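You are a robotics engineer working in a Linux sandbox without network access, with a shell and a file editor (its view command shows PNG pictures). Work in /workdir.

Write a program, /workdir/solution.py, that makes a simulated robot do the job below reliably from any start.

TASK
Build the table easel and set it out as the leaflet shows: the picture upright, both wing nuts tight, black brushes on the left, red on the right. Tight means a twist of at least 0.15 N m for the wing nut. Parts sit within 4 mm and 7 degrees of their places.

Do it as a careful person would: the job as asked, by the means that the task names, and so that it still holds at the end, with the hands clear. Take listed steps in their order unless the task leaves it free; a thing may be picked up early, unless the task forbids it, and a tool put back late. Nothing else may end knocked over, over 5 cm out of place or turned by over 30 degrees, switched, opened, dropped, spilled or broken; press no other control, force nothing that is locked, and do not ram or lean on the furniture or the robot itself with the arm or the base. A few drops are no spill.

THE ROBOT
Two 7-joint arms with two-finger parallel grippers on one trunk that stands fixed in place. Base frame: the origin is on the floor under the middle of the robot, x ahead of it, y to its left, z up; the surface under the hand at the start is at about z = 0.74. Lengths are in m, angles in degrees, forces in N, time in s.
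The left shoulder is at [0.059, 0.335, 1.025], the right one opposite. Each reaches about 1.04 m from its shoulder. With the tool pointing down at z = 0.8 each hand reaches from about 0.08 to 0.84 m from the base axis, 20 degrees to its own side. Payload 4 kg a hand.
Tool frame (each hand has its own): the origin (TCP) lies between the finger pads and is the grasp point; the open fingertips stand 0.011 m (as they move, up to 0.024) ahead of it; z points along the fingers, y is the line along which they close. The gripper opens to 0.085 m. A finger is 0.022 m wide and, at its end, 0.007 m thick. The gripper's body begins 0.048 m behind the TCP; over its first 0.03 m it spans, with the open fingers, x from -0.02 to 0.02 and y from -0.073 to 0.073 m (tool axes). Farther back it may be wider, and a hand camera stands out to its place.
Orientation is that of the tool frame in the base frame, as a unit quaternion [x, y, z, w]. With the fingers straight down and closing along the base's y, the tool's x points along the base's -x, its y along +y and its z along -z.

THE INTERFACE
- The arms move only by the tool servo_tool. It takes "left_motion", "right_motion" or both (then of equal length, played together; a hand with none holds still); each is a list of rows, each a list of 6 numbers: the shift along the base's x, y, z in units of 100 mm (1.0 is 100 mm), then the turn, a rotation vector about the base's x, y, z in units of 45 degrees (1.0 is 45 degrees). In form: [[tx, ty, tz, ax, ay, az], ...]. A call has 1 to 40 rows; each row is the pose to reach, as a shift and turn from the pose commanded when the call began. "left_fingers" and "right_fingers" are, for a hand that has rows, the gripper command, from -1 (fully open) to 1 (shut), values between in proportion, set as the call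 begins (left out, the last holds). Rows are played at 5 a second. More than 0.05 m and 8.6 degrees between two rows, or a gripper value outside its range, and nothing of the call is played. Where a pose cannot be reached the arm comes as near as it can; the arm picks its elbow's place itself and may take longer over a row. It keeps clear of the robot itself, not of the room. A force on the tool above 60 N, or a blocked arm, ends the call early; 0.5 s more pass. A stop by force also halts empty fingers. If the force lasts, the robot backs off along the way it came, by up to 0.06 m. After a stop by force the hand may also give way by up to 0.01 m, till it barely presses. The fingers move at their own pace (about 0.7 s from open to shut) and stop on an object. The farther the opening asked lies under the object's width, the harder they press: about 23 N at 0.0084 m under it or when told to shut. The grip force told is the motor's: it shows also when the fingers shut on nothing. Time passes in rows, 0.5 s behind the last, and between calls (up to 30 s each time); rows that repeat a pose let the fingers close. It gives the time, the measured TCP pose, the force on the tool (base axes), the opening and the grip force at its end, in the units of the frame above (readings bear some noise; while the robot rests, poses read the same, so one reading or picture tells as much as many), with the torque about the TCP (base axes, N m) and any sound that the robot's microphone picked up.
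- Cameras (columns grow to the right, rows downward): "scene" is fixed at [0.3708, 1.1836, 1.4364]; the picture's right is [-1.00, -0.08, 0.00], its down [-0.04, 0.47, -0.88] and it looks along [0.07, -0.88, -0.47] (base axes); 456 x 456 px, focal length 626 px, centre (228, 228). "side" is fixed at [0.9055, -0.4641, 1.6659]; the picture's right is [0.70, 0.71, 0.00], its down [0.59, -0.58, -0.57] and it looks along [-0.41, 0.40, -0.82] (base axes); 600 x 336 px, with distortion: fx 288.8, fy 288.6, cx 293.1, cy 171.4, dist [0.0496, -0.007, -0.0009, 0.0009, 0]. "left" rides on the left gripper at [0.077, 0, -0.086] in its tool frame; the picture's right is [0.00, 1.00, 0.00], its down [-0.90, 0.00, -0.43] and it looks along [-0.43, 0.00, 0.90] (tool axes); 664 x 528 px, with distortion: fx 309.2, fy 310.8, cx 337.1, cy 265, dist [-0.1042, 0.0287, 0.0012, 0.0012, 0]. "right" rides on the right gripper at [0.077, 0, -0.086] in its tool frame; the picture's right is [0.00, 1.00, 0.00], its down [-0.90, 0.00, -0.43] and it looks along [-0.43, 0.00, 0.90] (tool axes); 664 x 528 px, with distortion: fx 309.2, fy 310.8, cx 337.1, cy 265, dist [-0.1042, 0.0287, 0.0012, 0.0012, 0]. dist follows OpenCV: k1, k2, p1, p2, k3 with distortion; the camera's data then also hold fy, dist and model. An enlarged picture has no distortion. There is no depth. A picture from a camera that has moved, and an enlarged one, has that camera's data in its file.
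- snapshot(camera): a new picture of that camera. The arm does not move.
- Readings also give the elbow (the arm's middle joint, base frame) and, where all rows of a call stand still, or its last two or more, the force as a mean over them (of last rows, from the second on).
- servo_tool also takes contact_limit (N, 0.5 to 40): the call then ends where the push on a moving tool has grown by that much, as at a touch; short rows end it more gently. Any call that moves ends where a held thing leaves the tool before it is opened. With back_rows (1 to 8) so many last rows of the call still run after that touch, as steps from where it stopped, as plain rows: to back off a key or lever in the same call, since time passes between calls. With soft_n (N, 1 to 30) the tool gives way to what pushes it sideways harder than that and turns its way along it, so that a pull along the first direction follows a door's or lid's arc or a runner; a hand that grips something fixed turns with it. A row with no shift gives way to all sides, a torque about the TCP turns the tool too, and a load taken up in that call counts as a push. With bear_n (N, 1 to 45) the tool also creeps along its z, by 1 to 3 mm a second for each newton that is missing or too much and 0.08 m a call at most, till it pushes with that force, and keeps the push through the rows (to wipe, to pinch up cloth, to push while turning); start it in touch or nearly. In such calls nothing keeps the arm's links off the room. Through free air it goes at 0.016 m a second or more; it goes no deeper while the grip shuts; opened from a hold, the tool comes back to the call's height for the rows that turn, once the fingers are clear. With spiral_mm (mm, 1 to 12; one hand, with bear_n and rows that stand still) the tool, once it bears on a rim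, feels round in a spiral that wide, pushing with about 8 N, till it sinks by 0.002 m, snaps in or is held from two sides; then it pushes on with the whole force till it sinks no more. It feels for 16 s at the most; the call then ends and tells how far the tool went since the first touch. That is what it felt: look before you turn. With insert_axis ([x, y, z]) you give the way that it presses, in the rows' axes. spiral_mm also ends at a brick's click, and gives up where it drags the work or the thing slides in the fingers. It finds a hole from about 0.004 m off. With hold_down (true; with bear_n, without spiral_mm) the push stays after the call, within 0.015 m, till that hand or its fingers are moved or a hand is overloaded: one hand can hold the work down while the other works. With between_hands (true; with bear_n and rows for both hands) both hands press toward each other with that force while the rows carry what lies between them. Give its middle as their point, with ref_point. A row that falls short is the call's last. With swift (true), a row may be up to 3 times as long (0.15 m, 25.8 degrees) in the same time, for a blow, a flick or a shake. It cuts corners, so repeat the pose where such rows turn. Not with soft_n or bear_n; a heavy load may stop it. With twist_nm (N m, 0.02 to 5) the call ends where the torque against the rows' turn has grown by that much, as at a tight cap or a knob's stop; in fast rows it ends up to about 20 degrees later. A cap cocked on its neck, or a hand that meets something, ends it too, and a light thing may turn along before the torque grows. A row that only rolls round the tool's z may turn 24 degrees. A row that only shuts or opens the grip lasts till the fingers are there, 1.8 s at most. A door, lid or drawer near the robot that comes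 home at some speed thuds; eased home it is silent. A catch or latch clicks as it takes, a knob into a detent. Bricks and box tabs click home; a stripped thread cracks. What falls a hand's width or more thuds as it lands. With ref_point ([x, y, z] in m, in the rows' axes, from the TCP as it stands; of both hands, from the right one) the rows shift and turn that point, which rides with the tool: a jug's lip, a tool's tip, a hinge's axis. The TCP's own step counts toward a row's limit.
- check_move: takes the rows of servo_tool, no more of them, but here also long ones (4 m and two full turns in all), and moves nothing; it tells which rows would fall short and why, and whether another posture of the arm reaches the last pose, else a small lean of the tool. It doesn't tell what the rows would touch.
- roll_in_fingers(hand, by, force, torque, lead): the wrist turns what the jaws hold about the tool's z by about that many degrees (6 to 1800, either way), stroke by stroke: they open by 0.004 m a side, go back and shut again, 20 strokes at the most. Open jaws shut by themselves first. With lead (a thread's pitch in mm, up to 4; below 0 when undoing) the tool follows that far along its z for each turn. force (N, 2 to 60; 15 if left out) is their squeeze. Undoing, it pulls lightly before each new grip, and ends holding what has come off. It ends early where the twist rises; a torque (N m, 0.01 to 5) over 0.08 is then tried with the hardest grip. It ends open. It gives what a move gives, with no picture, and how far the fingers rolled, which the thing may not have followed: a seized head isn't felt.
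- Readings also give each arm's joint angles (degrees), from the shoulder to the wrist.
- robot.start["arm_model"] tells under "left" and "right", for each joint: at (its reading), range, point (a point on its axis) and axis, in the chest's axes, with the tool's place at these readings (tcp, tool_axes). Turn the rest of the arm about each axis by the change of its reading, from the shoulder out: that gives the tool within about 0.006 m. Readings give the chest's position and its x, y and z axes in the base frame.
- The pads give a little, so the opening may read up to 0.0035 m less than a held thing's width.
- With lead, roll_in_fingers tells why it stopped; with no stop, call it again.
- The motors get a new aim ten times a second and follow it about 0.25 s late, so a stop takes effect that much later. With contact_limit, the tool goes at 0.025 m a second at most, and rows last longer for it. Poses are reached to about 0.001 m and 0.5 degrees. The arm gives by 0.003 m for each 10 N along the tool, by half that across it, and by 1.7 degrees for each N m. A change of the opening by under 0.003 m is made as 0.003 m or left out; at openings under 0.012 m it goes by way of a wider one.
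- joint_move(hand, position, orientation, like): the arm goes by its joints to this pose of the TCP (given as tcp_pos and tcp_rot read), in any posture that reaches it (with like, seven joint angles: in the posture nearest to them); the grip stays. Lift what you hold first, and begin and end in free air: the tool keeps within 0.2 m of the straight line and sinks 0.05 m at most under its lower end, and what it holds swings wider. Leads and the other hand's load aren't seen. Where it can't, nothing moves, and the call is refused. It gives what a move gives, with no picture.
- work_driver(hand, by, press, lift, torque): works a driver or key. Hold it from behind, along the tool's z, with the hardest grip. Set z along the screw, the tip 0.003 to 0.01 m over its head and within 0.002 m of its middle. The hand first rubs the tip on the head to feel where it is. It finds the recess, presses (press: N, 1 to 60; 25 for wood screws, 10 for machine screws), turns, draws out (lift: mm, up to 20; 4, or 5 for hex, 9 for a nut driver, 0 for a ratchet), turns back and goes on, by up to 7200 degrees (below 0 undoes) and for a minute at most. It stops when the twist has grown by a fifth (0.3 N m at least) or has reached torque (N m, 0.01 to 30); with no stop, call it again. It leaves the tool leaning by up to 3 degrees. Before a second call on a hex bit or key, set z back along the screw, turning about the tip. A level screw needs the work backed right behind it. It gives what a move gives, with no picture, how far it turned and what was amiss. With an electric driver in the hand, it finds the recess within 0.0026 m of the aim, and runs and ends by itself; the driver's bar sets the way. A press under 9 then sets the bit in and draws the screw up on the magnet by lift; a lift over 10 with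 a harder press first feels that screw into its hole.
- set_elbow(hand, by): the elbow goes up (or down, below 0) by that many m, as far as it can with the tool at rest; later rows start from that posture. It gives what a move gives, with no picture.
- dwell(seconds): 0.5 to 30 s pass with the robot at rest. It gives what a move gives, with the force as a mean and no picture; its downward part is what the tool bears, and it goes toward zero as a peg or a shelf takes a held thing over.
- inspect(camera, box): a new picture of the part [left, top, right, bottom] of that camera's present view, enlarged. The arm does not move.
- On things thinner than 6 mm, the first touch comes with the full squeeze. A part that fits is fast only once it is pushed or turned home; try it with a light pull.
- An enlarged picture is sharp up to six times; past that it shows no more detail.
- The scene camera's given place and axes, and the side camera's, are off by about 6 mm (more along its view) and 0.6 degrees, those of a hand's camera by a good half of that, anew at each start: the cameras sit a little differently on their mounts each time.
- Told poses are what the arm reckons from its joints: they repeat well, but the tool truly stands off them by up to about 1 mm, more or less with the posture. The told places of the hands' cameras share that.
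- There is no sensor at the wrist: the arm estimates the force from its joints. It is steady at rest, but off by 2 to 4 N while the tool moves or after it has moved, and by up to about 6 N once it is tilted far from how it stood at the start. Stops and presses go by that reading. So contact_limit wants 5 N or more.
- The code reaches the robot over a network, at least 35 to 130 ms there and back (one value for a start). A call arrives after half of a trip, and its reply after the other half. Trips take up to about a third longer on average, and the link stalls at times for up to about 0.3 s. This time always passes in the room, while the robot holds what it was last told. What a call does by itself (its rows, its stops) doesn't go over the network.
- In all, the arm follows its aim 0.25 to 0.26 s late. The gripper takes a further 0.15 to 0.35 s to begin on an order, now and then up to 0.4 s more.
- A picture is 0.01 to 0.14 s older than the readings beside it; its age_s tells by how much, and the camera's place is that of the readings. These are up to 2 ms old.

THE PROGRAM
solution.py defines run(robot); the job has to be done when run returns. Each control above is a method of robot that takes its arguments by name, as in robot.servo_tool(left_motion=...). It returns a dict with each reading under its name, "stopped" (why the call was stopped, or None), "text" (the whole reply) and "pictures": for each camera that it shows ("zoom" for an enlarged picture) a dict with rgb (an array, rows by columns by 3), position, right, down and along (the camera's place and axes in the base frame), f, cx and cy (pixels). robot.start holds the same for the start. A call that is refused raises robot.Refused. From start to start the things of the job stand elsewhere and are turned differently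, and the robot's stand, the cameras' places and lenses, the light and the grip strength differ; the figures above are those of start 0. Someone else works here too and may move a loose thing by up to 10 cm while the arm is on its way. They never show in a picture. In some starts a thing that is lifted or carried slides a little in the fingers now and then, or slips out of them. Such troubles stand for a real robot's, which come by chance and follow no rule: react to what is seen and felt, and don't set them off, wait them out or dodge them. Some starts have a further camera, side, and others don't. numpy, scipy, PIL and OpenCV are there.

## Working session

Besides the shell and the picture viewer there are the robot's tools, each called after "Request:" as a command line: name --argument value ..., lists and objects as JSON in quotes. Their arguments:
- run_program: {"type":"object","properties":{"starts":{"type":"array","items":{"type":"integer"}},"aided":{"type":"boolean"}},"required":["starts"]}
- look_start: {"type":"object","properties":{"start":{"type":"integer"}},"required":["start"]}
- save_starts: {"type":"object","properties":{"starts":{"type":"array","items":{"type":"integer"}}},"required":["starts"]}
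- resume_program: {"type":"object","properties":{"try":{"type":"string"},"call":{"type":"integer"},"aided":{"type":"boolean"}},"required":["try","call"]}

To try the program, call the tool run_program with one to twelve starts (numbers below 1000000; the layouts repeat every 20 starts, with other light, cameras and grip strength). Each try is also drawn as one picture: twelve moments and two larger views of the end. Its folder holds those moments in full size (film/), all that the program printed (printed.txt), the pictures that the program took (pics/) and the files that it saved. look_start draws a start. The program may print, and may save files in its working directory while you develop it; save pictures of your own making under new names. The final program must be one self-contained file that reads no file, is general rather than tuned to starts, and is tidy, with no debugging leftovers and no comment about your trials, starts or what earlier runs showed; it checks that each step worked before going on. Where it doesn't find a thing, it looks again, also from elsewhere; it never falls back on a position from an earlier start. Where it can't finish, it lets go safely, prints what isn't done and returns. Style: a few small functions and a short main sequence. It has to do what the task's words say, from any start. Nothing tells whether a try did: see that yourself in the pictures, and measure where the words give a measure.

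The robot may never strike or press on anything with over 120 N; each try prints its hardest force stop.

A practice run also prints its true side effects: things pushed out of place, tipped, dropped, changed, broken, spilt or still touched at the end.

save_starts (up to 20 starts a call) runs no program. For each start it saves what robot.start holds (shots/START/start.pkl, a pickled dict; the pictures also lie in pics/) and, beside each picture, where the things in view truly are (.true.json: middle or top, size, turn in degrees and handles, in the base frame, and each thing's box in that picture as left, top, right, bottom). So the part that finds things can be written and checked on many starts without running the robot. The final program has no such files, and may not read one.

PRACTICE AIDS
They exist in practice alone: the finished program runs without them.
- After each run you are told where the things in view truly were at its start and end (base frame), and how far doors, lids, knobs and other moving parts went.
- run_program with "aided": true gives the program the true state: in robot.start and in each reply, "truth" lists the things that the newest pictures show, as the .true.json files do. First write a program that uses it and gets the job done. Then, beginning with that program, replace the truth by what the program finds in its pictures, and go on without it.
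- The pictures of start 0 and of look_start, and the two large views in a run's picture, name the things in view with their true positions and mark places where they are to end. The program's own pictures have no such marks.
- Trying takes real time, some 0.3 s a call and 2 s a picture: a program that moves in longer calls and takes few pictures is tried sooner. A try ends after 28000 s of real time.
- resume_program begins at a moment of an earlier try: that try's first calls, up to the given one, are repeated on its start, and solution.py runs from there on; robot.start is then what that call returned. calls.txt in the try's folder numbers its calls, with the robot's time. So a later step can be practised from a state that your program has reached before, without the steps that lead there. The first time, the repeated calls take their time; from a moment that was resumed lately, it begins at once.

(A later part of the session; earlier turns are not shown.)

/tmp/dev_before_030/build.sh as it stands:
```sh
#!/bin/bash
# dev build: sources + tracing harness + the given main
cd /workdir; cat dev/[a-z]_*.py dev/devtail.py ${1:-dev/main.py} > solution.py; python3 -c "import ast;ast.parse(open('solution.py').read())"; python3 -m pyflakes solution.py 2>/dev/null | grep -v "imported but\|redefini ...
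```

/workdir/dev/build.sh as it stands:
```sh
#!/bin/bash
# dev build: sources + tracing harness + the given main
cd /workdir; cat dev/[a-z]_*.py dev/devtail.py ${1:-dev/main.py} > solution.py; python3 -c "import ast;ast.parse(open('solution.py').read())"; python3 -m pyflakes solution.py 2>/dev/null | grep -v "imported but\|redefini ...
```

```bash
cd /workdir && cat dev/g_grips.py; cat dev/devtail.py dev/main.py; cat dev/sum.sh dev/seg.sh
```

```text
# ----------------------------------------------------------------------------------------------
# Choosing grips
# ----------------------------------------------------------------------------------------------
READY = 0.06        # how far the fingers stand back from a part before they take it


class Grip:
    """The tool's pose in a part's frame. The pads lie about the frame's origin and reach under mm below it."""

    def __init__(self, frame, tilt, width, under, cost=0.0, play=14, grounded=False, blind=False):
        sine, cosine = np.sin(np.radians(max(abs(tilt), 0.01))), np.cos(np.radians(tilt))
        behind = under * sine / cosine
        ahead = min(under * cosine / sine, 22 / cosine - behind)
        way = 1 if tilt >= 0 else -1
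        corner = frame @ at(way * (behind - ahead) / 2, 0, -under)
        self.pose = corner @ pointing(0, tilt) @ at(-11 * way, 0, -finger_tip(width * MM))
        self.width, self.open, self.cost = width * MM, (width + play) * MM, cost
        self.grounded = grounded        # whether the fingertips go down to the floor
        self.blind = blind              # whether the part will turn as the fingers shut


class Goal:
    """Where a part is to be put. It hovers before the mouth, goes in along the way by depth, and is let go drop short."""

    def __init__(self, pose, way=-Z, depth=0.0, drop=0.0, hover=0.02, cost=0.0, turned=None, twist=0):
        self.pose, self.way, self.depth, self.drop, self.hover = pose, way, depth, drop, hover
        self.cost, self.turned, self.twist = cost, turned, twist

    def short(self, distance):
        return moved(self.pose, -distance * self.way)


class Handling:
    """How a kind of part is handled, in mm and in its own frame.

    grips serve while it stands upright, pinches (point, axis and width) however it lies. It is lifted by lift
    and taken home by step. turns are the poses, from its seat, in which it may be put in, and it is aimed that far
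    to the front where the seat has its play there. The hand steps aside by peek for a second view of the seat."""

    def __init__(self, grips, pinches, lift, step, turns=(np.eye(4),), drop=0, hover=12, front=0.0, peek=45, twist=0):
        self.grips, self.pinches, self.turns, self.front, self.twist = grips, pinches, turns, front, twist
        self.lift, self.drop, self.hover, self.peek = lift * MM, drop * MM, hover * MM, peek * MM
        self.way, self.depth = unit(step), np.linalg.norm(step) * MM

    def goal(self, seat, turned):
        pose = seat @ at(-self.front) @ turned
        return Goal(pose, pose[:3, :3] @ self.way, self.depth, self.drop, self.hover, turned=turned, twist=self.twist)


def slat_grips(width, height, unders, end, middle=True, play=10):
    """Across a slat, at its middle or, leaning outward, at either end."""
    grips = [Grip(at(z=height) @ rz(yaw), tilt, width, under, abs(tilt) / 60 - under / 30, play)
             for yaw in (-90, 90) for tilt in (0, -20, 20, -35, 35) for under in unders if middle]
    return grips + [Grip(at(0, side * end, height) @ rz(-90 * side * np.sign(tilt)), tilt, width, under,
                         0.5 + abs(tilt) / 100 - under / 30 + (tilt < 0), play)
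                    for side in (-1, 1) for tilt in (38, 48, 58, -55, -62) for under in unders]


def slat_pinches(width, thickness):
    return [((0, y, thickness / 2), axis, size) for y in (0, -35, 35) for axis, size in ((X, width), (Z, thickness))]


ROUND = range(-180, 180, 30)
SPINS = [rz(angle) for angle in ROUND]
HANDLING = {
    'upright': Handling([Grip(at(z=height) @ rz(yaw), tilt, 18, 14, abs(tilt - 50) / 40 + height / 200 + abs(yaw) / 200, 20)
                         for height in (125, 145, 170) for tilt in (25, 34, 42, 50, 58) for yaw in (0, -90, 90)],
                        [((0, 0, z), axis, 18) for z in (100, 125, 150, 175) for axis in (X, Y)], 60, (0, 0, -30)),
    'peg': Handling([Grip(at(-18) @ rx(roll), tilt, 14, 8, abs(tilt - 40) / 60 + abs(roll) / 40, 10)
                     for tilt in (15, 24, 33, 42) for roll in (0, -20, 20)],
                    [((x, 0, 0), Y, 14) for x in (-16, -8)], 25, (26, 0, 0), [rx(angle) for angle in range(-60, 61, 15)],
                    peek=24),
    'ledge': Handling(slat_grips(48, 9, (7.5,), 82, middle=False, play=6), slat_pinches(48, 16), 40, (0, 0, -148),
                      hover=34, front=0.7),
    'picture': Handling([Grip(at(0, y, 95) @ rz(yaw), tilt, 12, 10, abs(tilt) / 60 + abs(y) / 60, 12)
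                         for yaw in (-90, 90) for tilt in (0, -15, 15, -28, 28) for y in (0, -22, 22)],
                        [((0, y, z), X, 12) for y, z in ((0, 93), (0, 12), (-62, 60), (62, 60))],
                        45, (0, 0, -12), [at(-6) @ ry(-lean) @ at(6) for lean in (1, 5, 9)], front=1.3),
    'clamp bar': Handling(slat_grips(48, 7, (5.5, 11), 70), slat_pinches(48, 14), 35, (0, 0, -27), hover=41, front=1),
    'head rail': Handling(slat_grips(24, 5, (3.5, 9), 62), slat_pinches(24, 10), 30, (0, 0, -21), front=0.5),
    'washer': Handling([Grip(at(z=1) @ rz(yaw), tilt, 18, 3.5, abs(tilt + 25) / 40, 10)
                        for yaw in ROUND for tilt in (0, -20, 20, -35)],
                       [((0, 0, 1), spin[:3, 0], 18) for spin in SPINS[:6]], 25, (0, 0, -11), SPINS, drop=5, peek=24),
    'nut': Handling([Grip(at(z=7) @ rz(yaw), tilt, 14, 4.5, abs(tilt + 15) / 30, 10)
                     for yaw in (-90, 90) for tilt in (0, -10, -20, -28, -38, -48)],
                    [((0, 0, 15), Y, 32)], 25, (0, 0, -9), [rz(angle) for angle in range(0, 360, 20)],
                    drop=5, peek=24, twist=90),
    'palette': Handling([Grip(at(z=9) @ rz(yaw), tilt, 46, 6, abs(tilt) / 60, 10)
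                         for yaw in (-90, 90) for tilt in (0, -15, 15, -30, 30)],
                        slat_pinches(46, 16), 30, (0, 0, -6), [rz(0), rz(180)]),
    'pot': Handling([Grip(at(z=30) @ rz(yaw), tilt, 44, 14, abs(tilt) / 80)
                     for yaw in ROUND for tilt in (0, -13, 13, -28, 28, -45, 45)],
                    [((0, 0, 26), axis, 44) for axis in (X, Y)], 50, (0, 0, -10), SPINS),
    'brush': Handling([Grip(at(z=95) @ rz(yaw), tilt, 10.4, 12, abs(tilt - 50) / 40)
                       for yaw in ROUND for tilt in (34, 42, 50, 58)],
                      [((0, 0, z), X, 10.4) for z in (55, 75, 95, 120)], 65, (0, 0, -35), SPINS),
}


def pinches_of(part):
    """Where the part may be pinched as it lies: middle, axis, width in mm and cost. A nut may be grabbed any way."""
    pinches = [(carry(part.pose, np.array(point) * MM), part.pose[:3, :3] @ axis, width, 0)
               for point, axis, width in HANDLING[part.kind].pinches]
    if part.kind != 'nut':
        return [pinch for pinch in pinches if abs(pinch[1][2]) < 0.5 or part.kind == 'picture']
    (middle, axis, width, _), points = pinches[0], carry(part.pose, part.shape.edges[:, 0])
    pinches = [(middle - abs(axis[2]) * width * MM / 2 * Z, unit(axis * (1, 1, 0)), width, 0)] * bool(abs(axis[2]) < 0.5)
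    for frame in map(rz, range(0, 180, 20)):
        spans = carry(inv(frame), points)
        middle = (spans.min(axis=0) + spans.max(axis=0)) / 2
        pinches += [(carry(frame, middle + aside * MM * X), frame[:3, 1], np.ptp(spans[:, 1]) / MM, 4 + abs(aside) / 7)
                    for aside in (0, -7, 7)]
    return pinches


def pinch_grips(bench, part):
    """Grips from above for the part's pinches, as deep as the floor allows."""
    grips = []
    for middle, axis, width, cost in pinches_of(part):
        frame = shift(*middle)
        frame[:3, 1:3] = np.c_[axis, unit(Z - axis[2] * axis)]
        frame[:3, 0] = np.cross(frame[:3, 1], frame[:3, 2])
        height = (middle[2] - bench.floor(middle[None], part)[0]) / MM - 0.5 - abs(axis[2]) * (width / 2 + 12.5)
        tilts = (0, 20) if cost else (0, 15, 30) if part.kind == 'nut' else (0, 15, 30, 45, 58)
        grips += [Grip(inv(part.pose) @ frame @ rz(yaw), tilt, width, under, cost + 2.5 + (tilt / max(tilts)) ** 2 - under / 15,
                       6 if cost else 10, grounded=under == height, blind=cost > 0)
                  for yaw in (0, 180) for tilt in {*tilts, *np.negative(tilts)}
                  for under in min(12, height) - np.array([0, 2, 4.5]) if under == height or under > 2.5]
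    return grips


def crowding(poses, opening, obstacles):
    """A cost for how near to things the gripper comes on its way through the poses."""
    gripper, poses = gripper_boxes(round(opening, 3)), np.array(path_through(poses, 0.025))[:, None]
    tips = clearance((poses @ gripper[TIPS]).reshape(-1, 4, 4), obstacles, 0.004)
    body = clearance((poses @ np.delete(gripper, TIPS, axis=0)).reshape(-1, 4, 4), obstacles, 0.015) if tips > 0.3 * MM else 0
    return np.inf if body < 2 * MM else (0.004 - tips) * 100 + (0.015 - body) * 80


def taking(part, grip):
    """The tool's poses before a part, on it, and with the part lifted."""
    taken = part.pose @ grip.pose
    return [taken @ shift(z=-READY), taken, moved(taken, HANDLING[part.kind].lift * Z)]


def placing(goal, grip):
    """The tool's poses with a part before its goal, in it, and after it has been let go."""
    placed = [goal.short(goal.drop) @ rz(-angle) @ grip.pose for angle in range(0, goal.twist + 1, 30)]
    return [goal.short(goal.depth + goal.hover) @ grip.pose, *placed, placed[-1] @ shift(z=-0.04)]


def ways_to_take(bench, part, *but):
    """The grips that there is room for, each with its cost."""
    things, found = bench.things(part, *but), []
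    for grip in HANDLING[part.kind].grips * bool(part.pose[2, 2] > 0.9) + pinch_grips(bench, part):
        poses = taking(part, grip)
        if clearance(grip.pose @ gripper_boxes(round(grip.width, 3))[10:], part.shape.boxes) > 2 * MM:
            cost = grip.cost + crowding(poses[1:], grip.width, things)
            cost += np.isfinite(cost) and crowding(poses[:2], grip.open, things)
            found.append((cost + 1.5 * sum(apart(grip.pose, other)[1] < 10 for other in part.failed), grip))
    return [(cost, grip) for cost, grip in found if np.isfinite(cost)]


def seat_goals(part, seat):
    """A function that gives the part's goals in its seat for a grip."""
    how = HANDLING[part.kind]
    goals = [how.goal(seat, turned) for turned in how.turns]
    for goal in goals:
        goal.cost = apart(goal.pose, part.pose)[1] / 150
    by_barrel = lambda grip: abs(grip.pose[0, 1]) > 0.95 and grip.pose[2, 2] < -0.6 and grip.width < 16 * MM
    return lambda grip: goals if part.kind != 'nut' or by_barrel(grip) else []


def ways_to_hold(hand, busy, tries):
    """How the hand can take an upright by its screw, clear of the other's poses: cost, upright and grip, the best first."""
    others, options = np.concatenate([pose @ gripper_boxes(0.025) for pose in busy]), []
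    for upright in hand.bench.all('upright'):
        things = hand.bench.things(upright)
        for yaw, tilt in itertools.product(ROUND, (-55, -40, -25, -8, 8, 25, 40, 55)):
            grip = at(z=205) @ rz(yaw) @ pointing(0, tilt) @ at(-8 * np.sign(tilt), 0, -finger_tip(0.006))
            poses = [upright.pose @ at(z=55) @ grip, upright.pose @ grip]
            gap = hand.chain.may_reach(poses) and min(clearance(pose @ gripper_boxes(0.024), others, 0.05) for pose in poses)
            if gap > 0.02:
                options.append((crowding(poses, 0.024, things) + (0.05 - gap) * 40 + abs(tilt) / 30, upright, grip, poses))
    options = [(cost + hand.chain.effort(poses, hand.joints), upright, grip)
               for cost, upright, grip, poses in sorted(options, key=lambda option: option[0])[:tries]]
    return sorted([option for option in options if np.isfinite(option[0])], key=lambda option: option[0])


def plan_seat(bench, part, seat, holder=None):
    """Like plan, for putting the part in the seat. A peg has to leave the other hand room to hold the easel."""
    def holding(hand, grip, goal):
        ways = ways_to_hold(hand.other, placing(goal, grip), 12)
        return ways[0][0] / 2 + 1 / len(ways) if ways else np.inf
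    return plan(bench, part, seat_goals(part, seat), holder, holding if part.kind == 'peg' else None)


def free_spots(bench, part):
    """Level places on the base, the trays or the table between them, with room for the part at some turn."""
    lying = np.concatenate([corners_of(other.boxes[:1]) for other in bench.parts if other.kind in (*PACKED, 'base')])
    low, high = lying.min(axis=0) + 0.04, lying.max(axis=0) + (0.1, -0.04, 0)
    width, length = np.array(FOOTPRINTS[part.kind]) * MM / 2 + 0.008
    width += 0.012 * (length > 0.04)
    patch = np.array([(x, y, 0) for x in np.linspace(-width, width, 5) for y in np.linspace(-length, length, 5 + int(length / 0.004))])
    frames = [shift(x, y, TABLE) @ rz(yaw) for x in np.arange(low[0], high[0], 0.015) for y in np.arange(low[1], high[1], 0.015)
              for yaw in ((0,) if length < 0.04 else (0, 90))]
    floors = bench.floor(np.concatenate([carry(frame, patch) for frame in frames]), part).reshape(len(frames), -1)
    spots = [moved(frame, (floor[0] - TABLE) * Z) for frame, floor in zip(frames, floors)
             if np.ptp(floor) < 2 * MM and floor[0] < TABLE + 0.02]
    room, things = shift(z=0.054) @ np.diag([width, length, 0.05, 1]), bench.things(part)
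    places = np.array([place_of(spot) for spot in spots]).reshape(-1, 3)
    costs = np.linalg.norm(places - (0.46, (part.middle[1] + bench.base.pose[1, 3]) / 2, TABLE), axis=1)
    costs += 5 * np.maximum(0, 0.11 - distance_to(things, places + 0.13 * Z))
    found = []
    for spot in (spots[index] for index in np.argsort(costs)):
        if len(found) < 14 and all(apart(spot, other)[0] > 0.075 for other in found) and clearance((spot @ room)[None], things) > 0:
            found.append(spot)
    return found


def rest_goals(bench, part):
    """A function that gives the goals for setting the part down with a grip, best in a way better than it lies now."""
    spots, rests = free_spots(bench, part), RESTS[part.kind]
    likeness = [rest[2, :3] @ part.pose[2, :3] for rest in rests]
    same, now = np.argmax(np.minimum(likeness, 0.7)), np.argmax(likeness)
    yaws = range(0, 360, 30 if FOOTPRINTS[part.kind][1] < 64 else 180)

    def goals(grip, ranks=None):
        found = []
        for rank, rest in enumerate(rests[:ranks]):
            down = (rest @ grip.pose)[:3, 2]
            tilt = np.degrees(np.arccos(np.clip(-down[2], -1, 1)))
            lean = np.clip(tilt - 40, 0, LEANS.get(part.kind, 0))
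            pose = turn(unit(np.cross(down, -Z)) * lean) @ rest
            lowest = [corners_of(boxes)[:, 2].min() for boxes in (
                pose @ part.shape.boxes, pose @ grip.pose @ gripper_boxes(round(grip.open, 3))[TIPS])]
            rise = max(lean / 25 * MM - lowest[0], 0.002 - lowest[1]) if lean else max(0, 0.0005 - lowest[1])
            if tilt - lean < 68 and rise + lowest[0] < 0.013 and (rank == now or not grip.blind):
                cost = rank + 4 * (rank >= same) + (tilt - lean) / 60 + (rise + lowest[0]) * 100
                found += [Goal(spot @ rz(yaw) @ shift(z=rise) @ pose, cost=cost + 0.1 * index, turned=spot @ rz(yaw) @ rest)
                          for index, spot in enumerate(spots) for yaw in yaws]
        return found
    return goals


def plan_rest(bench, part, seat, holder):
    """Like plan, for setting the part down so that it can go to the seat, if any, at once or after one more move."""
    goals_for, known = rest_goals(bench, part), {}

    def outlook(hand, grip, goal):
        if goal.turned.tobytes() not in known:
            now, part.pose = part.pose, goal.turned
            cost = plan_seat(bench, part, seat)[0]
            if not np.isfinite(cost) and goal.turned[2, :3] @ RESTS[part.kind][0][2, :3] < 0.9:
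                cost = 3 + plan(bench, part, lambda grip: goals_for(grip, 1))[0]
            known[goal.turned.tobytes()], part.pose = np.clip(cost / 2 - 3, 0, 7), now
        return known[goal.turned.tobytes()]
    return plan(bench, part, goals_for, holder, None if seat is None else outlook)


def plan_release(bench, hand):
    """Like plan, for setting the load down just as it is held."""
    part = hand.load
    foot = shift(*part.middle[:2], corners_of(np.concatenate([part.boxes, hand.boxes()]))[:, 2].min() - 2 * MM)
    goals = [Goal(spot @ rz(yaw) @ inv(foot) @ part.pose) for spot in free_spots(bench, part) for yaw in range(0, 360, 90)]
    return plan(bench, part, lambda grip: goals, hand)


def pushing(part, frame, opening, changes):
    """The tool's poses before and behind a part, and as it pushes it along the frame's x through the changes, for several leans."""
    gripper, way = gripper_boxes(opening), frame[:3, 0]
    for yaw, tilt in itertools.product((0, 180), (0, 25, -25, 45, -45)):
        touch = frame @ pointing(yaw, tilt)
        touch = moved(touch, (frame[2, 3] + 2 * MM - corners_of(touch @ gripper[TIPS])[:, 2].min()) * Z)
        while clearance(touch @ gripper, part.boxes) <= 0:
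            touch = moved(touch, -2 * MM * way)
        start = moved(touch, -7 * MM * way)
        yield [start @ shift(z=-READY), start, *(change @ touch for change in changes)]


def awkwardness(bench, part, pose):
    """A cost for how hard the part would be to take at that pose."""
    there = Part(part.kind, pose)
    ways = [(cost, hand, taking(there, grip)) for cost, grip in ways_to_take(bench, there, part) for hand in bench.hands.values()]
    ways = sorted([way for way in ways if way[1].chain.may_reach(way[2])], key=lambda way: way[0])[:10]
    costs = sorted([cost + hand.chain.effort(poses, hand.joints) for cost, hand, poses in ways] + [10] * 4)
    return np.mean(costs[:4]) + 10 * apart(pose, bench.base.pose)[0]


def plan_push(bench, part):
    """How to slide a part to where it is easier to take: cost, hand, opening, the tool's poses and the part's new pose."""
    things, best = bench.things(part), (np.inf, None, None, None, None)
    floor, lengthwise = bench.floor(part.middle[None], part)[0], part.pose[:3, :3] @ RESTS[part.kind][0][1, :3]
    foot = shift(*part.middle[:2], floor) @ rz(np.degrees(np.arctan2(lengthwise[1], lengthwise[0])))
    for yaw in range(0, 360, 90 if FOOTPRINTS[part.kind][1] > 100 else 45):
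        frame = foot @ rz(yaw)
        opening = round(np.clip(np.ptp(carry(inv(frame), corners_of(part.boxes))[:, 1]) / 2 - 0.01, 0, 0.07), 3)
        for steps, bend in itertools.product((3, 7, 12, 16), (0, -3, 3) if opening > 0.04 else (0,)):
            changes = [frame @ np.linalg.matrix_power(at(10) @ rz(bend), step) @ inv(frame) for step in range(steps + 1)]
            free = all(clearance(shift(z=3 * MM) @ change @ part.boxes, things) > 0 for change in changes[1:])
            if free and bench.floor(carry(changes[-1], [part.middle]), part)[0] > floor - 0.008:
                cost, hand, poses = min(((crowding(poses, opening, things) + hand.chain.effort(poses, hand.joints), hand, poses)
                                         for poses in pushing(part, frame, opening, changes) for hand in bench.hands.values()),
                                        key=lambda option: option[0])
                after = changes[-1] @ part.pose
                cost += awkwardness(bench, part, after) + steps / 20 if cost < best[0] else 0
                best = min(best, (cost, hand, opening, poses, after), key=lambda option: option[0])
    trace('plan', 'push', best[0], *((best[1].side, best[2], best[3][1], best[4]) if best[1] else ()))
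    return best


def plan(bench, part, goals_for, holder=None, outlook=None):
    """The best hand, grip and goal for moving the part, after their cost. The holder, if any, keeps its grip."""
    things, options = bench.things(part), []
    for hand in bench.hands.values():
        hand.chain.avoid, hand.chain.tops = hand.other.chain.column, bench.tops(part)
    for cost, grip in [(0, holder.grip)] if holder else ways_to_take(bench, part):
        for hand in [holder] if holder else bench.hands.values():
            across = max(0, (bench.base.pose[1, 3] - part.pose[1, 3]) * SIDES[hand.side]) * 6
            if holder or hand.chain.may_reach(taking(part, grip)):
                options += [(cost + goal.cost + across, hand, grip, goal) for goal in goals_for(grip)]
    to_take = functools.cache(lambda hand, grip: hand.chain.effort(taking(part, grip), hand.joints))
    best, tries = (np.inf, None, None, None), 0
    for cost, hand, grip, goal in sorted(options, key=lambda option: option[0]):
        if cost >= best[0] - 0.2 or tries > (25 if best[0] - cost < 2 else 100):
            break
        last = placing(goal, grip)
        if hand.chain.may_reach(last) and (holder or cost + to_take(hand, grip) < best[0]):
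            cost += crowding(last, grip.width + 8 * MM, things)
            if cost < best[0] - 0.2:
                effort = hand.chain.effort(([] if holder else taking(part, grip)) + last, hand.joints)
                if not holder and effort > to_take(hand, grip) + 3:
                    effort = min(effort, to_take(hand, grip) + hand.chain.effort(last, hand.joints) + 1.5)
                cost += effort
                cost += outlook(hand, grip, goal) if outlook and cost < best[0] else 0
                best, tries = min(best, (cost, hand, grip, goal), key=lambda option: option[0]), tries + 1
    trace('plan' if 'outlook' not in (sys._getframe(1).f_code.co_name, sys._getframe(2).f_code.co_name) else '    later', part.kind, best[0], tries, *((best[1].side, best[2].pose, best[3].turned) if best[1] else ()))
    return best


import pickle, time, re, sys
np.set_printoptions(precision=2, suppress=True, linewidth=200)
def fmt(v):
    if isinstance(v, np.ndarray) and v.shape == (4, 4):
        return '<%s|%s>' % (' '.join('%.1f' % x for x in v[:3, 3] * 1000), ' '.join('%.1f' % x for x in turn_of(v)))
    if isinstance(v, (float, np.floating)): return '%.3g' % v
    return str(v)
class Spy:
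    def __init__(self, robot):
        self.r = robot; self.n = 0; self.t = robot.start.get('time', 0); self.views = []
        self.start = robot.start; self.Refused = robot.Refused; self.last = robot.start
    def odd(self, name, text):
        text = text.replace('the force on the tool changed by as much as was asked', 'TOUCH').replace("; the commanded pose now lies on the row's line, as far along as the tool got", '')
        trace('  *', name, text[:400])
    def __getattr__(self, name):
        def call(**kw):
            r = getattr(self.r, name)(**kw); self.n += 1; self.t = r.get('time', self.t)
            if 'time' in r: self.last = r
            if self.n > 2700 or time.time() - T0 > 9000: raise RuntimeError('dev guard')
            odd = [l for l in r.get('text', '').split('\n') if l.strip() and not re.match(r'(time|left_|right_|chest|head pan|picture|Picture|\w+ joints allow)', l.strip())]
            if odd and name not in ('snapshot', 'inspect'): self.odd(name, ' / '.join(odd))
            return r
        return call
SPY = None
T0 = time.time()
LOGF = []
STIFF = []
def trace(*a):
    LOGF.append('[%d %.0fs] ' % (SPY.n if SPY else 0, SPY.t if SPY else 0) + ' '.join(fmt(v) for v in a))
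    if not SPY: print(LOGF[-1])
def state_of(bench, full=False):
    return dict(lost=[{k: v for k, v in vars(p).items() if k != 'shape'} for p in bench.lost], parts=[{k: v for k, v in vars(p).items() if k != 'shape'} for p in bench.parts], clutter=bench.clutter, strays=np.float32(bench.strays) if full else None,
                hands={s: dict(mount=h.mount.copy(), bias=h.bias, pose=h.pose, hold=h.hold, taken=h.taken, width=h.width, opening=h.opening, joints=h.joints,
                               load=bench.parts.index(h.load) if h.load else None) for s, h in bench.hands.items()})
def restore(bench, st):
    bench.parts = []
    for d in st['parts']:
        p = Part(d['kind'], d['pose']); vars(p).update(d); bench.parts.append(p); p.pose = p.pose.copy(); p.pose[:3, :3] = Rotation.from_matrix(p.pose[:3, :3]).as_matrix()
    bench.clutter = st['clutter']; bench.lost = []
    for d in st.get('lost', []):
        p = Part(d['kind'], d['pose']); vars(p).update(d); bench.lost.append(p)
    for p, d in zip(bench.parts, st['parts']):
        if 'fast' not in d: p.fast = p.seat is not None
    if st.get('strays') is not None: bench.strays = st['strays'].astype(float)
    for s, d in st['hands'].items():
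        h = bench.hands[s]; h.mount[:] = d['mount']; h.bias, h.pose, h.hold = d['bias'], d['pose'], d['hold']
        h.taken = d.get('taken'); h.width = d.get('width', 0)
        h.load = bench.parts[d['load']] if d['load'] is not None else None
STATES = {}
LOOKS = []
_look = Hand.look
def look(self, *a, **k):
    v = _look(self, *a, **k)
    LOOKS.append(dict(n=SPY.n, side=self.side, screens=v.screens, state=state_of(self.bench)))
    return v
Hand.look = look
def checkpoint(bench, name):
    STATES[SPY.n] = state_of(bench, True); trace('=== checkpoint', name)
def dev_run(robot, body, resume=None):
    global SPY
    SPY = Spy(robot)
    if resume:
        old = pickle.load(open('/workdir/runs/%s/dev.pkl' % resume[0], 'rb'))
        SPY.start = {**old['start'], **{k: v for k, v in robot.start.items() if k != 'pictures'}}
        SPY.start['pictures'] = old['start']['pictures']; SPY.start['arm_model'] = old['start']['arm_model']; SPY.n = resume[1]
        STATES.update({k: v for k, v in old['states'].items() if k <= resume[1]})
    t0 = time.time()
    try:
        bench = Bench(SPY)
        if resume: restore(bench, old['states'][resume[-1]]); STATES[resume[1]] = old['states'][resume[-1]]
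        body(bench)
    except Exception:
        import traceback; e = traceback.format_exc(); trace('EXC', ' < '.join(re.findall(r'line (\d+, in \w+)', e)[::-1][:6]), e.strip().split('\n')[-1]); print(LOGF[-1][-300:])
    trace('real', time.time() - t0, 'cpu', time.process_time()); print(LOGF[-1])
    open('log.txt', 'w').write('\n'.join(LOGF) + '\n')
    pickle.dump(dict(start=SPY.start, states=STATES, looks=LOOKS, stiff=STIFF), open('dev.pkl', 'wb'))
def body(bench):
    try:
        if not bench.parts:
            find_kit(bench); checkpoint(bench,'survey')
        for step in STEPS:
            do_step(bench, *step)
        look_over(bench); print('all done'); trace('ALL DONE')
    except Trouble as trouble:
        print('Stopped:', trouble, [kind for kind, _, seat in STEPS if not is_done(bench, seat)][:1]); trace('STOPPED', trouble)
    for hand in bench.hands.values():
        stand_clear(hand)
def run(robot): dev_run(robot, body, RESUME)
RESUME=None
#!/bin/bash
# sum.sh run: one line of events for each start
for d in /workdir/runs/$1*; do echo -n "== ${d##*start}: "; grep -E "${P:-checkpoint done|}TROUBLE|STOPPED|SLID|EXC|SURVEY|peck [1-9]|set down|ALL DONE" $d/log.txt | sed 's/ [0-9]*s\]/]/; s/=== checkpoint //; s/TROUBLE [a-z]* \(bar \|rail \)\?/T /; s/ is not where it was/ LOST/; s/no way to move the .* is within reach/NOWAY/; s/\[//; s/\]//; s/T the /T /; s/peck [0-9]*/peck/' | awk '{k=$0; sub(/^[0-9]* /,"",k); if(k!=p) printf "%s%s", (c>1?"x" c "; ":(NR>1?"; ":"")), $0; c=(k!=p)?1:c+1; p=k}' | cut -c1-${W:-900}; echo; done
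#!/bin/bash
# seg.sh run from to [pattern to drop]
cat /workdir/runs/$1*/log.txt | awk -F'[][ ]' -v a=$2 -v b=$3 '$2>=a && $2<=b' | grep -v "    later\|  upright <\|  rectangle\|checkpoint trouble" | grep -Ev "${4:-XXXX}" | sed 's/ [0-9]*s\]/]/; s/  */ /g' | awk '!s[$0]++' | cut -c1-${W:-170}
```

```bash
cd /workdir && cat dev/offsim.py | head -120; dev/build.sh; ls runs | tail -5
```

```text
# offline kinematic run of the whole job: offsim.py [-v] n..
import sys; A=sys.argv[1:]; __name__='x'
exec(open('/workdir/dev/plantest.py').read()); exec(open('/workdir/dev/fake.py').read())
SEED=int(os.environ.get('SEED',0)); NUTS=pickle.load(open('/workdir/dev/nuts.pkl','rb')) if os.path.exists('/workdir/dev/nuts.pkl') else {}
Hand.look=_look; checkpoint=lambda *a:0; LOG=[]
def trace(*a):
    LOG.append(a)
    if '-v' in A and a[0] in ('plan','TROUBLE','hold','short','stroke'): print('  ',*map(fmt,a))
refine=lambda views,shape,pose,*a,**k:(pose,1.0); relocate=refine
see_stud=lambda *a:0; see_nut=lambda *a:90
_press=press_peg_home
def press_peg_home(*a):
    OUT.append('hold %s%.1f'%[l for l in LOG if l[0]=='hold'][-1][1:3]+'%+.0f'%([l for l in LOG if l[0]=='hold'][-1][3]*100))
    try: _press(*a)
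    except Lost: pass
def tighten(fork): OUT.append('fork %s%.0f'%(fork.hand.side[0],np.linalg.norm(fork.lean))); return True
PLACES={0:[(.405,-.238),(.487,-.478)],1:[(.32,-.215),(.37,-.42)],2:[(.475,-.347),(.415,-.545)],5:[(.33,-.275),(.275,-.213)],6:[(.44,-.497),(.32,-.397)],12:[(.455,-.64),(.24,-.372)],16:[(.2,-.263),(.205,-.367)],17:[(.455,-.21),(.435,-.453)]}
View.__init__.__defaults__; _take=take
def take(hand,part,grip,then):
    _f=hand.fingers
    def f(o):
        if o==0: R.width[hand.side]=grip.width
        _f(o)
    hand.fingers=f
    try: _take(hand,part,grip,then)
    finally: del hand.fingers
    OUT.append('%s %s%.1f'%(part.kind[:3],hand.side[0],[l for l in LOG if l[0]=='plan' and len(l)>5 and l[5] is grip.pose][-1][2]))
_drive=Hand.drive
def drive(self,*a):
    gap=self.gap_finder(); g=[]; R.watch=lambda s,T:g.append(gap(T)); _drive(self,*a); R.watch=None
    if min(g)<0.002: OUT.append('[gap %.0f]'%(min(g)*1000))
Hand.drive=drive
def world(n):
    b=make(n); T=truth(n); bar=T['easel clamp bar'][0]; rng=np.random.default_rng(n+SEED)
    if n in (1,5,6,17): b.all('clamp bar')[0].pose=shift(*bar[:2],.74+.005*(n==6))@rz(bar[3])@RESTS['clamp bar'][0]
    for p,c in zip(b.all('brush'),('black','red','black','red')): p.colour=c
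    t=b.all('small tray')[0].pose
    def lie(xy):
        for k in range(200):
            q=np.array([*xy,0])+rng.normal(0,.0002*k,3)*(1,1,0); P=shift(q[0],q[1],b.floor(q[None])[0])@rz(rng.uniform(0,360))@RESTS['nut'][rng.integers(1,4)]
            if clearance(moved(P,.003*Z)@SHAPES['nut'].boxes,b.screens())>.001: return P
    for P in NUTS.get(n,{}).get('nuts') or [lie(xy) for xy in PLACES.get(n,[carry(t,(-.12,.04,0))[:2],carry(t,(-.06,-.17,0))[:2]])]: b.parts.append(Part('nut',P))
    return b.parts,NUTS.get(n,{}).get('clutter',NO_BOXES)
if 'lib' not in A:
  for n in [int(a) for a in A if a[0]!='-']:
    R=Fake(n); b=Bench(R); b.parts,b.clutter=world(n); OUT=[]; t=time.time()
    for h in b.hands.values(): h.park()
    for kind,colour,seat in STEPS:
        k=len(LOG); skip=any(a[1:] in ('nuts','pegs') for a in A) and '-'+kind+'s' not in A
        try: ok=not skip and not do_step(b,kind,colour,seat)
        except Trouble as e: ok=False
        OUT+=['T:'+str(l[2])[:30] for l in LOG[k:] if l[0]=='TROUBLE'][:2]
        if not ok:
            OUT+=[kind+' FAIL']*(not skip); p=[p for p in b.all(kind) if p.seat is None and p.colour==colour][0]; p.pose=seat_of(b,seat); p.seat=seat; p.fast=True
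            for h in b.hands.values(): h.load=None
    print(n,'cpu %.0f sim %.0f swing %.0f calls %d'%(time.time()-t,R.t,R.swing,R.n),' '.join(OUT),flush=True)
032_start56
032_start57
032_start59
033_start46
034_start46
```

```bash
cd /workdir && (timeout 560 python3 dev/offsim.py 16 > /tmp/o16.txt 2>&1 & timeout 560 python3 dev/offsim.py 17 > /tmp/o17.txt 2>&1; wait); tail -c 1500 /tmp/o16.txt; echo; tail -c 1500 /tmp/o17.txt
```

```text
16 cpu 112 sim 1133 swing 137 calls 755 upr l2.6 upr l1.5 peg l8.3 hold right1.0-6 peg l8.0 hold right1.4-6 led l4.8 pic l0.6 cla l1.9 hea l2.6 was r2.0 was r1.5 nut l11.0 nut l3.5 fork l0 fork l0 nut r20.2 nut r6.3 nut r1.6 fork r0 pal r1.5 pot r1.5 pot r1.2 bru r2.4 bru r3.2 bru r1.1 bru r0.6

17 cpu 66 sim 1111 swing 108 calls 752 upr l1.8 upr l1.3 peg r3.2 hold left2.0+6 peg r2.2 hold left2.0+6 led l3.6 pic l0.5 cla l4.2 T:the clamp bar is not where it  hea l1.7 was r1.3 was r1.1 nut r5.7 nut r4.1 fork l20 fork l20 nut r8.3 nut r2.4 fork r20 fork r20 pal r0.9 pot r2.2 T:there is no clear way for the  pot r3.2 bru r3.2 bru r1.9 bru r0.8 bru r0.3
```

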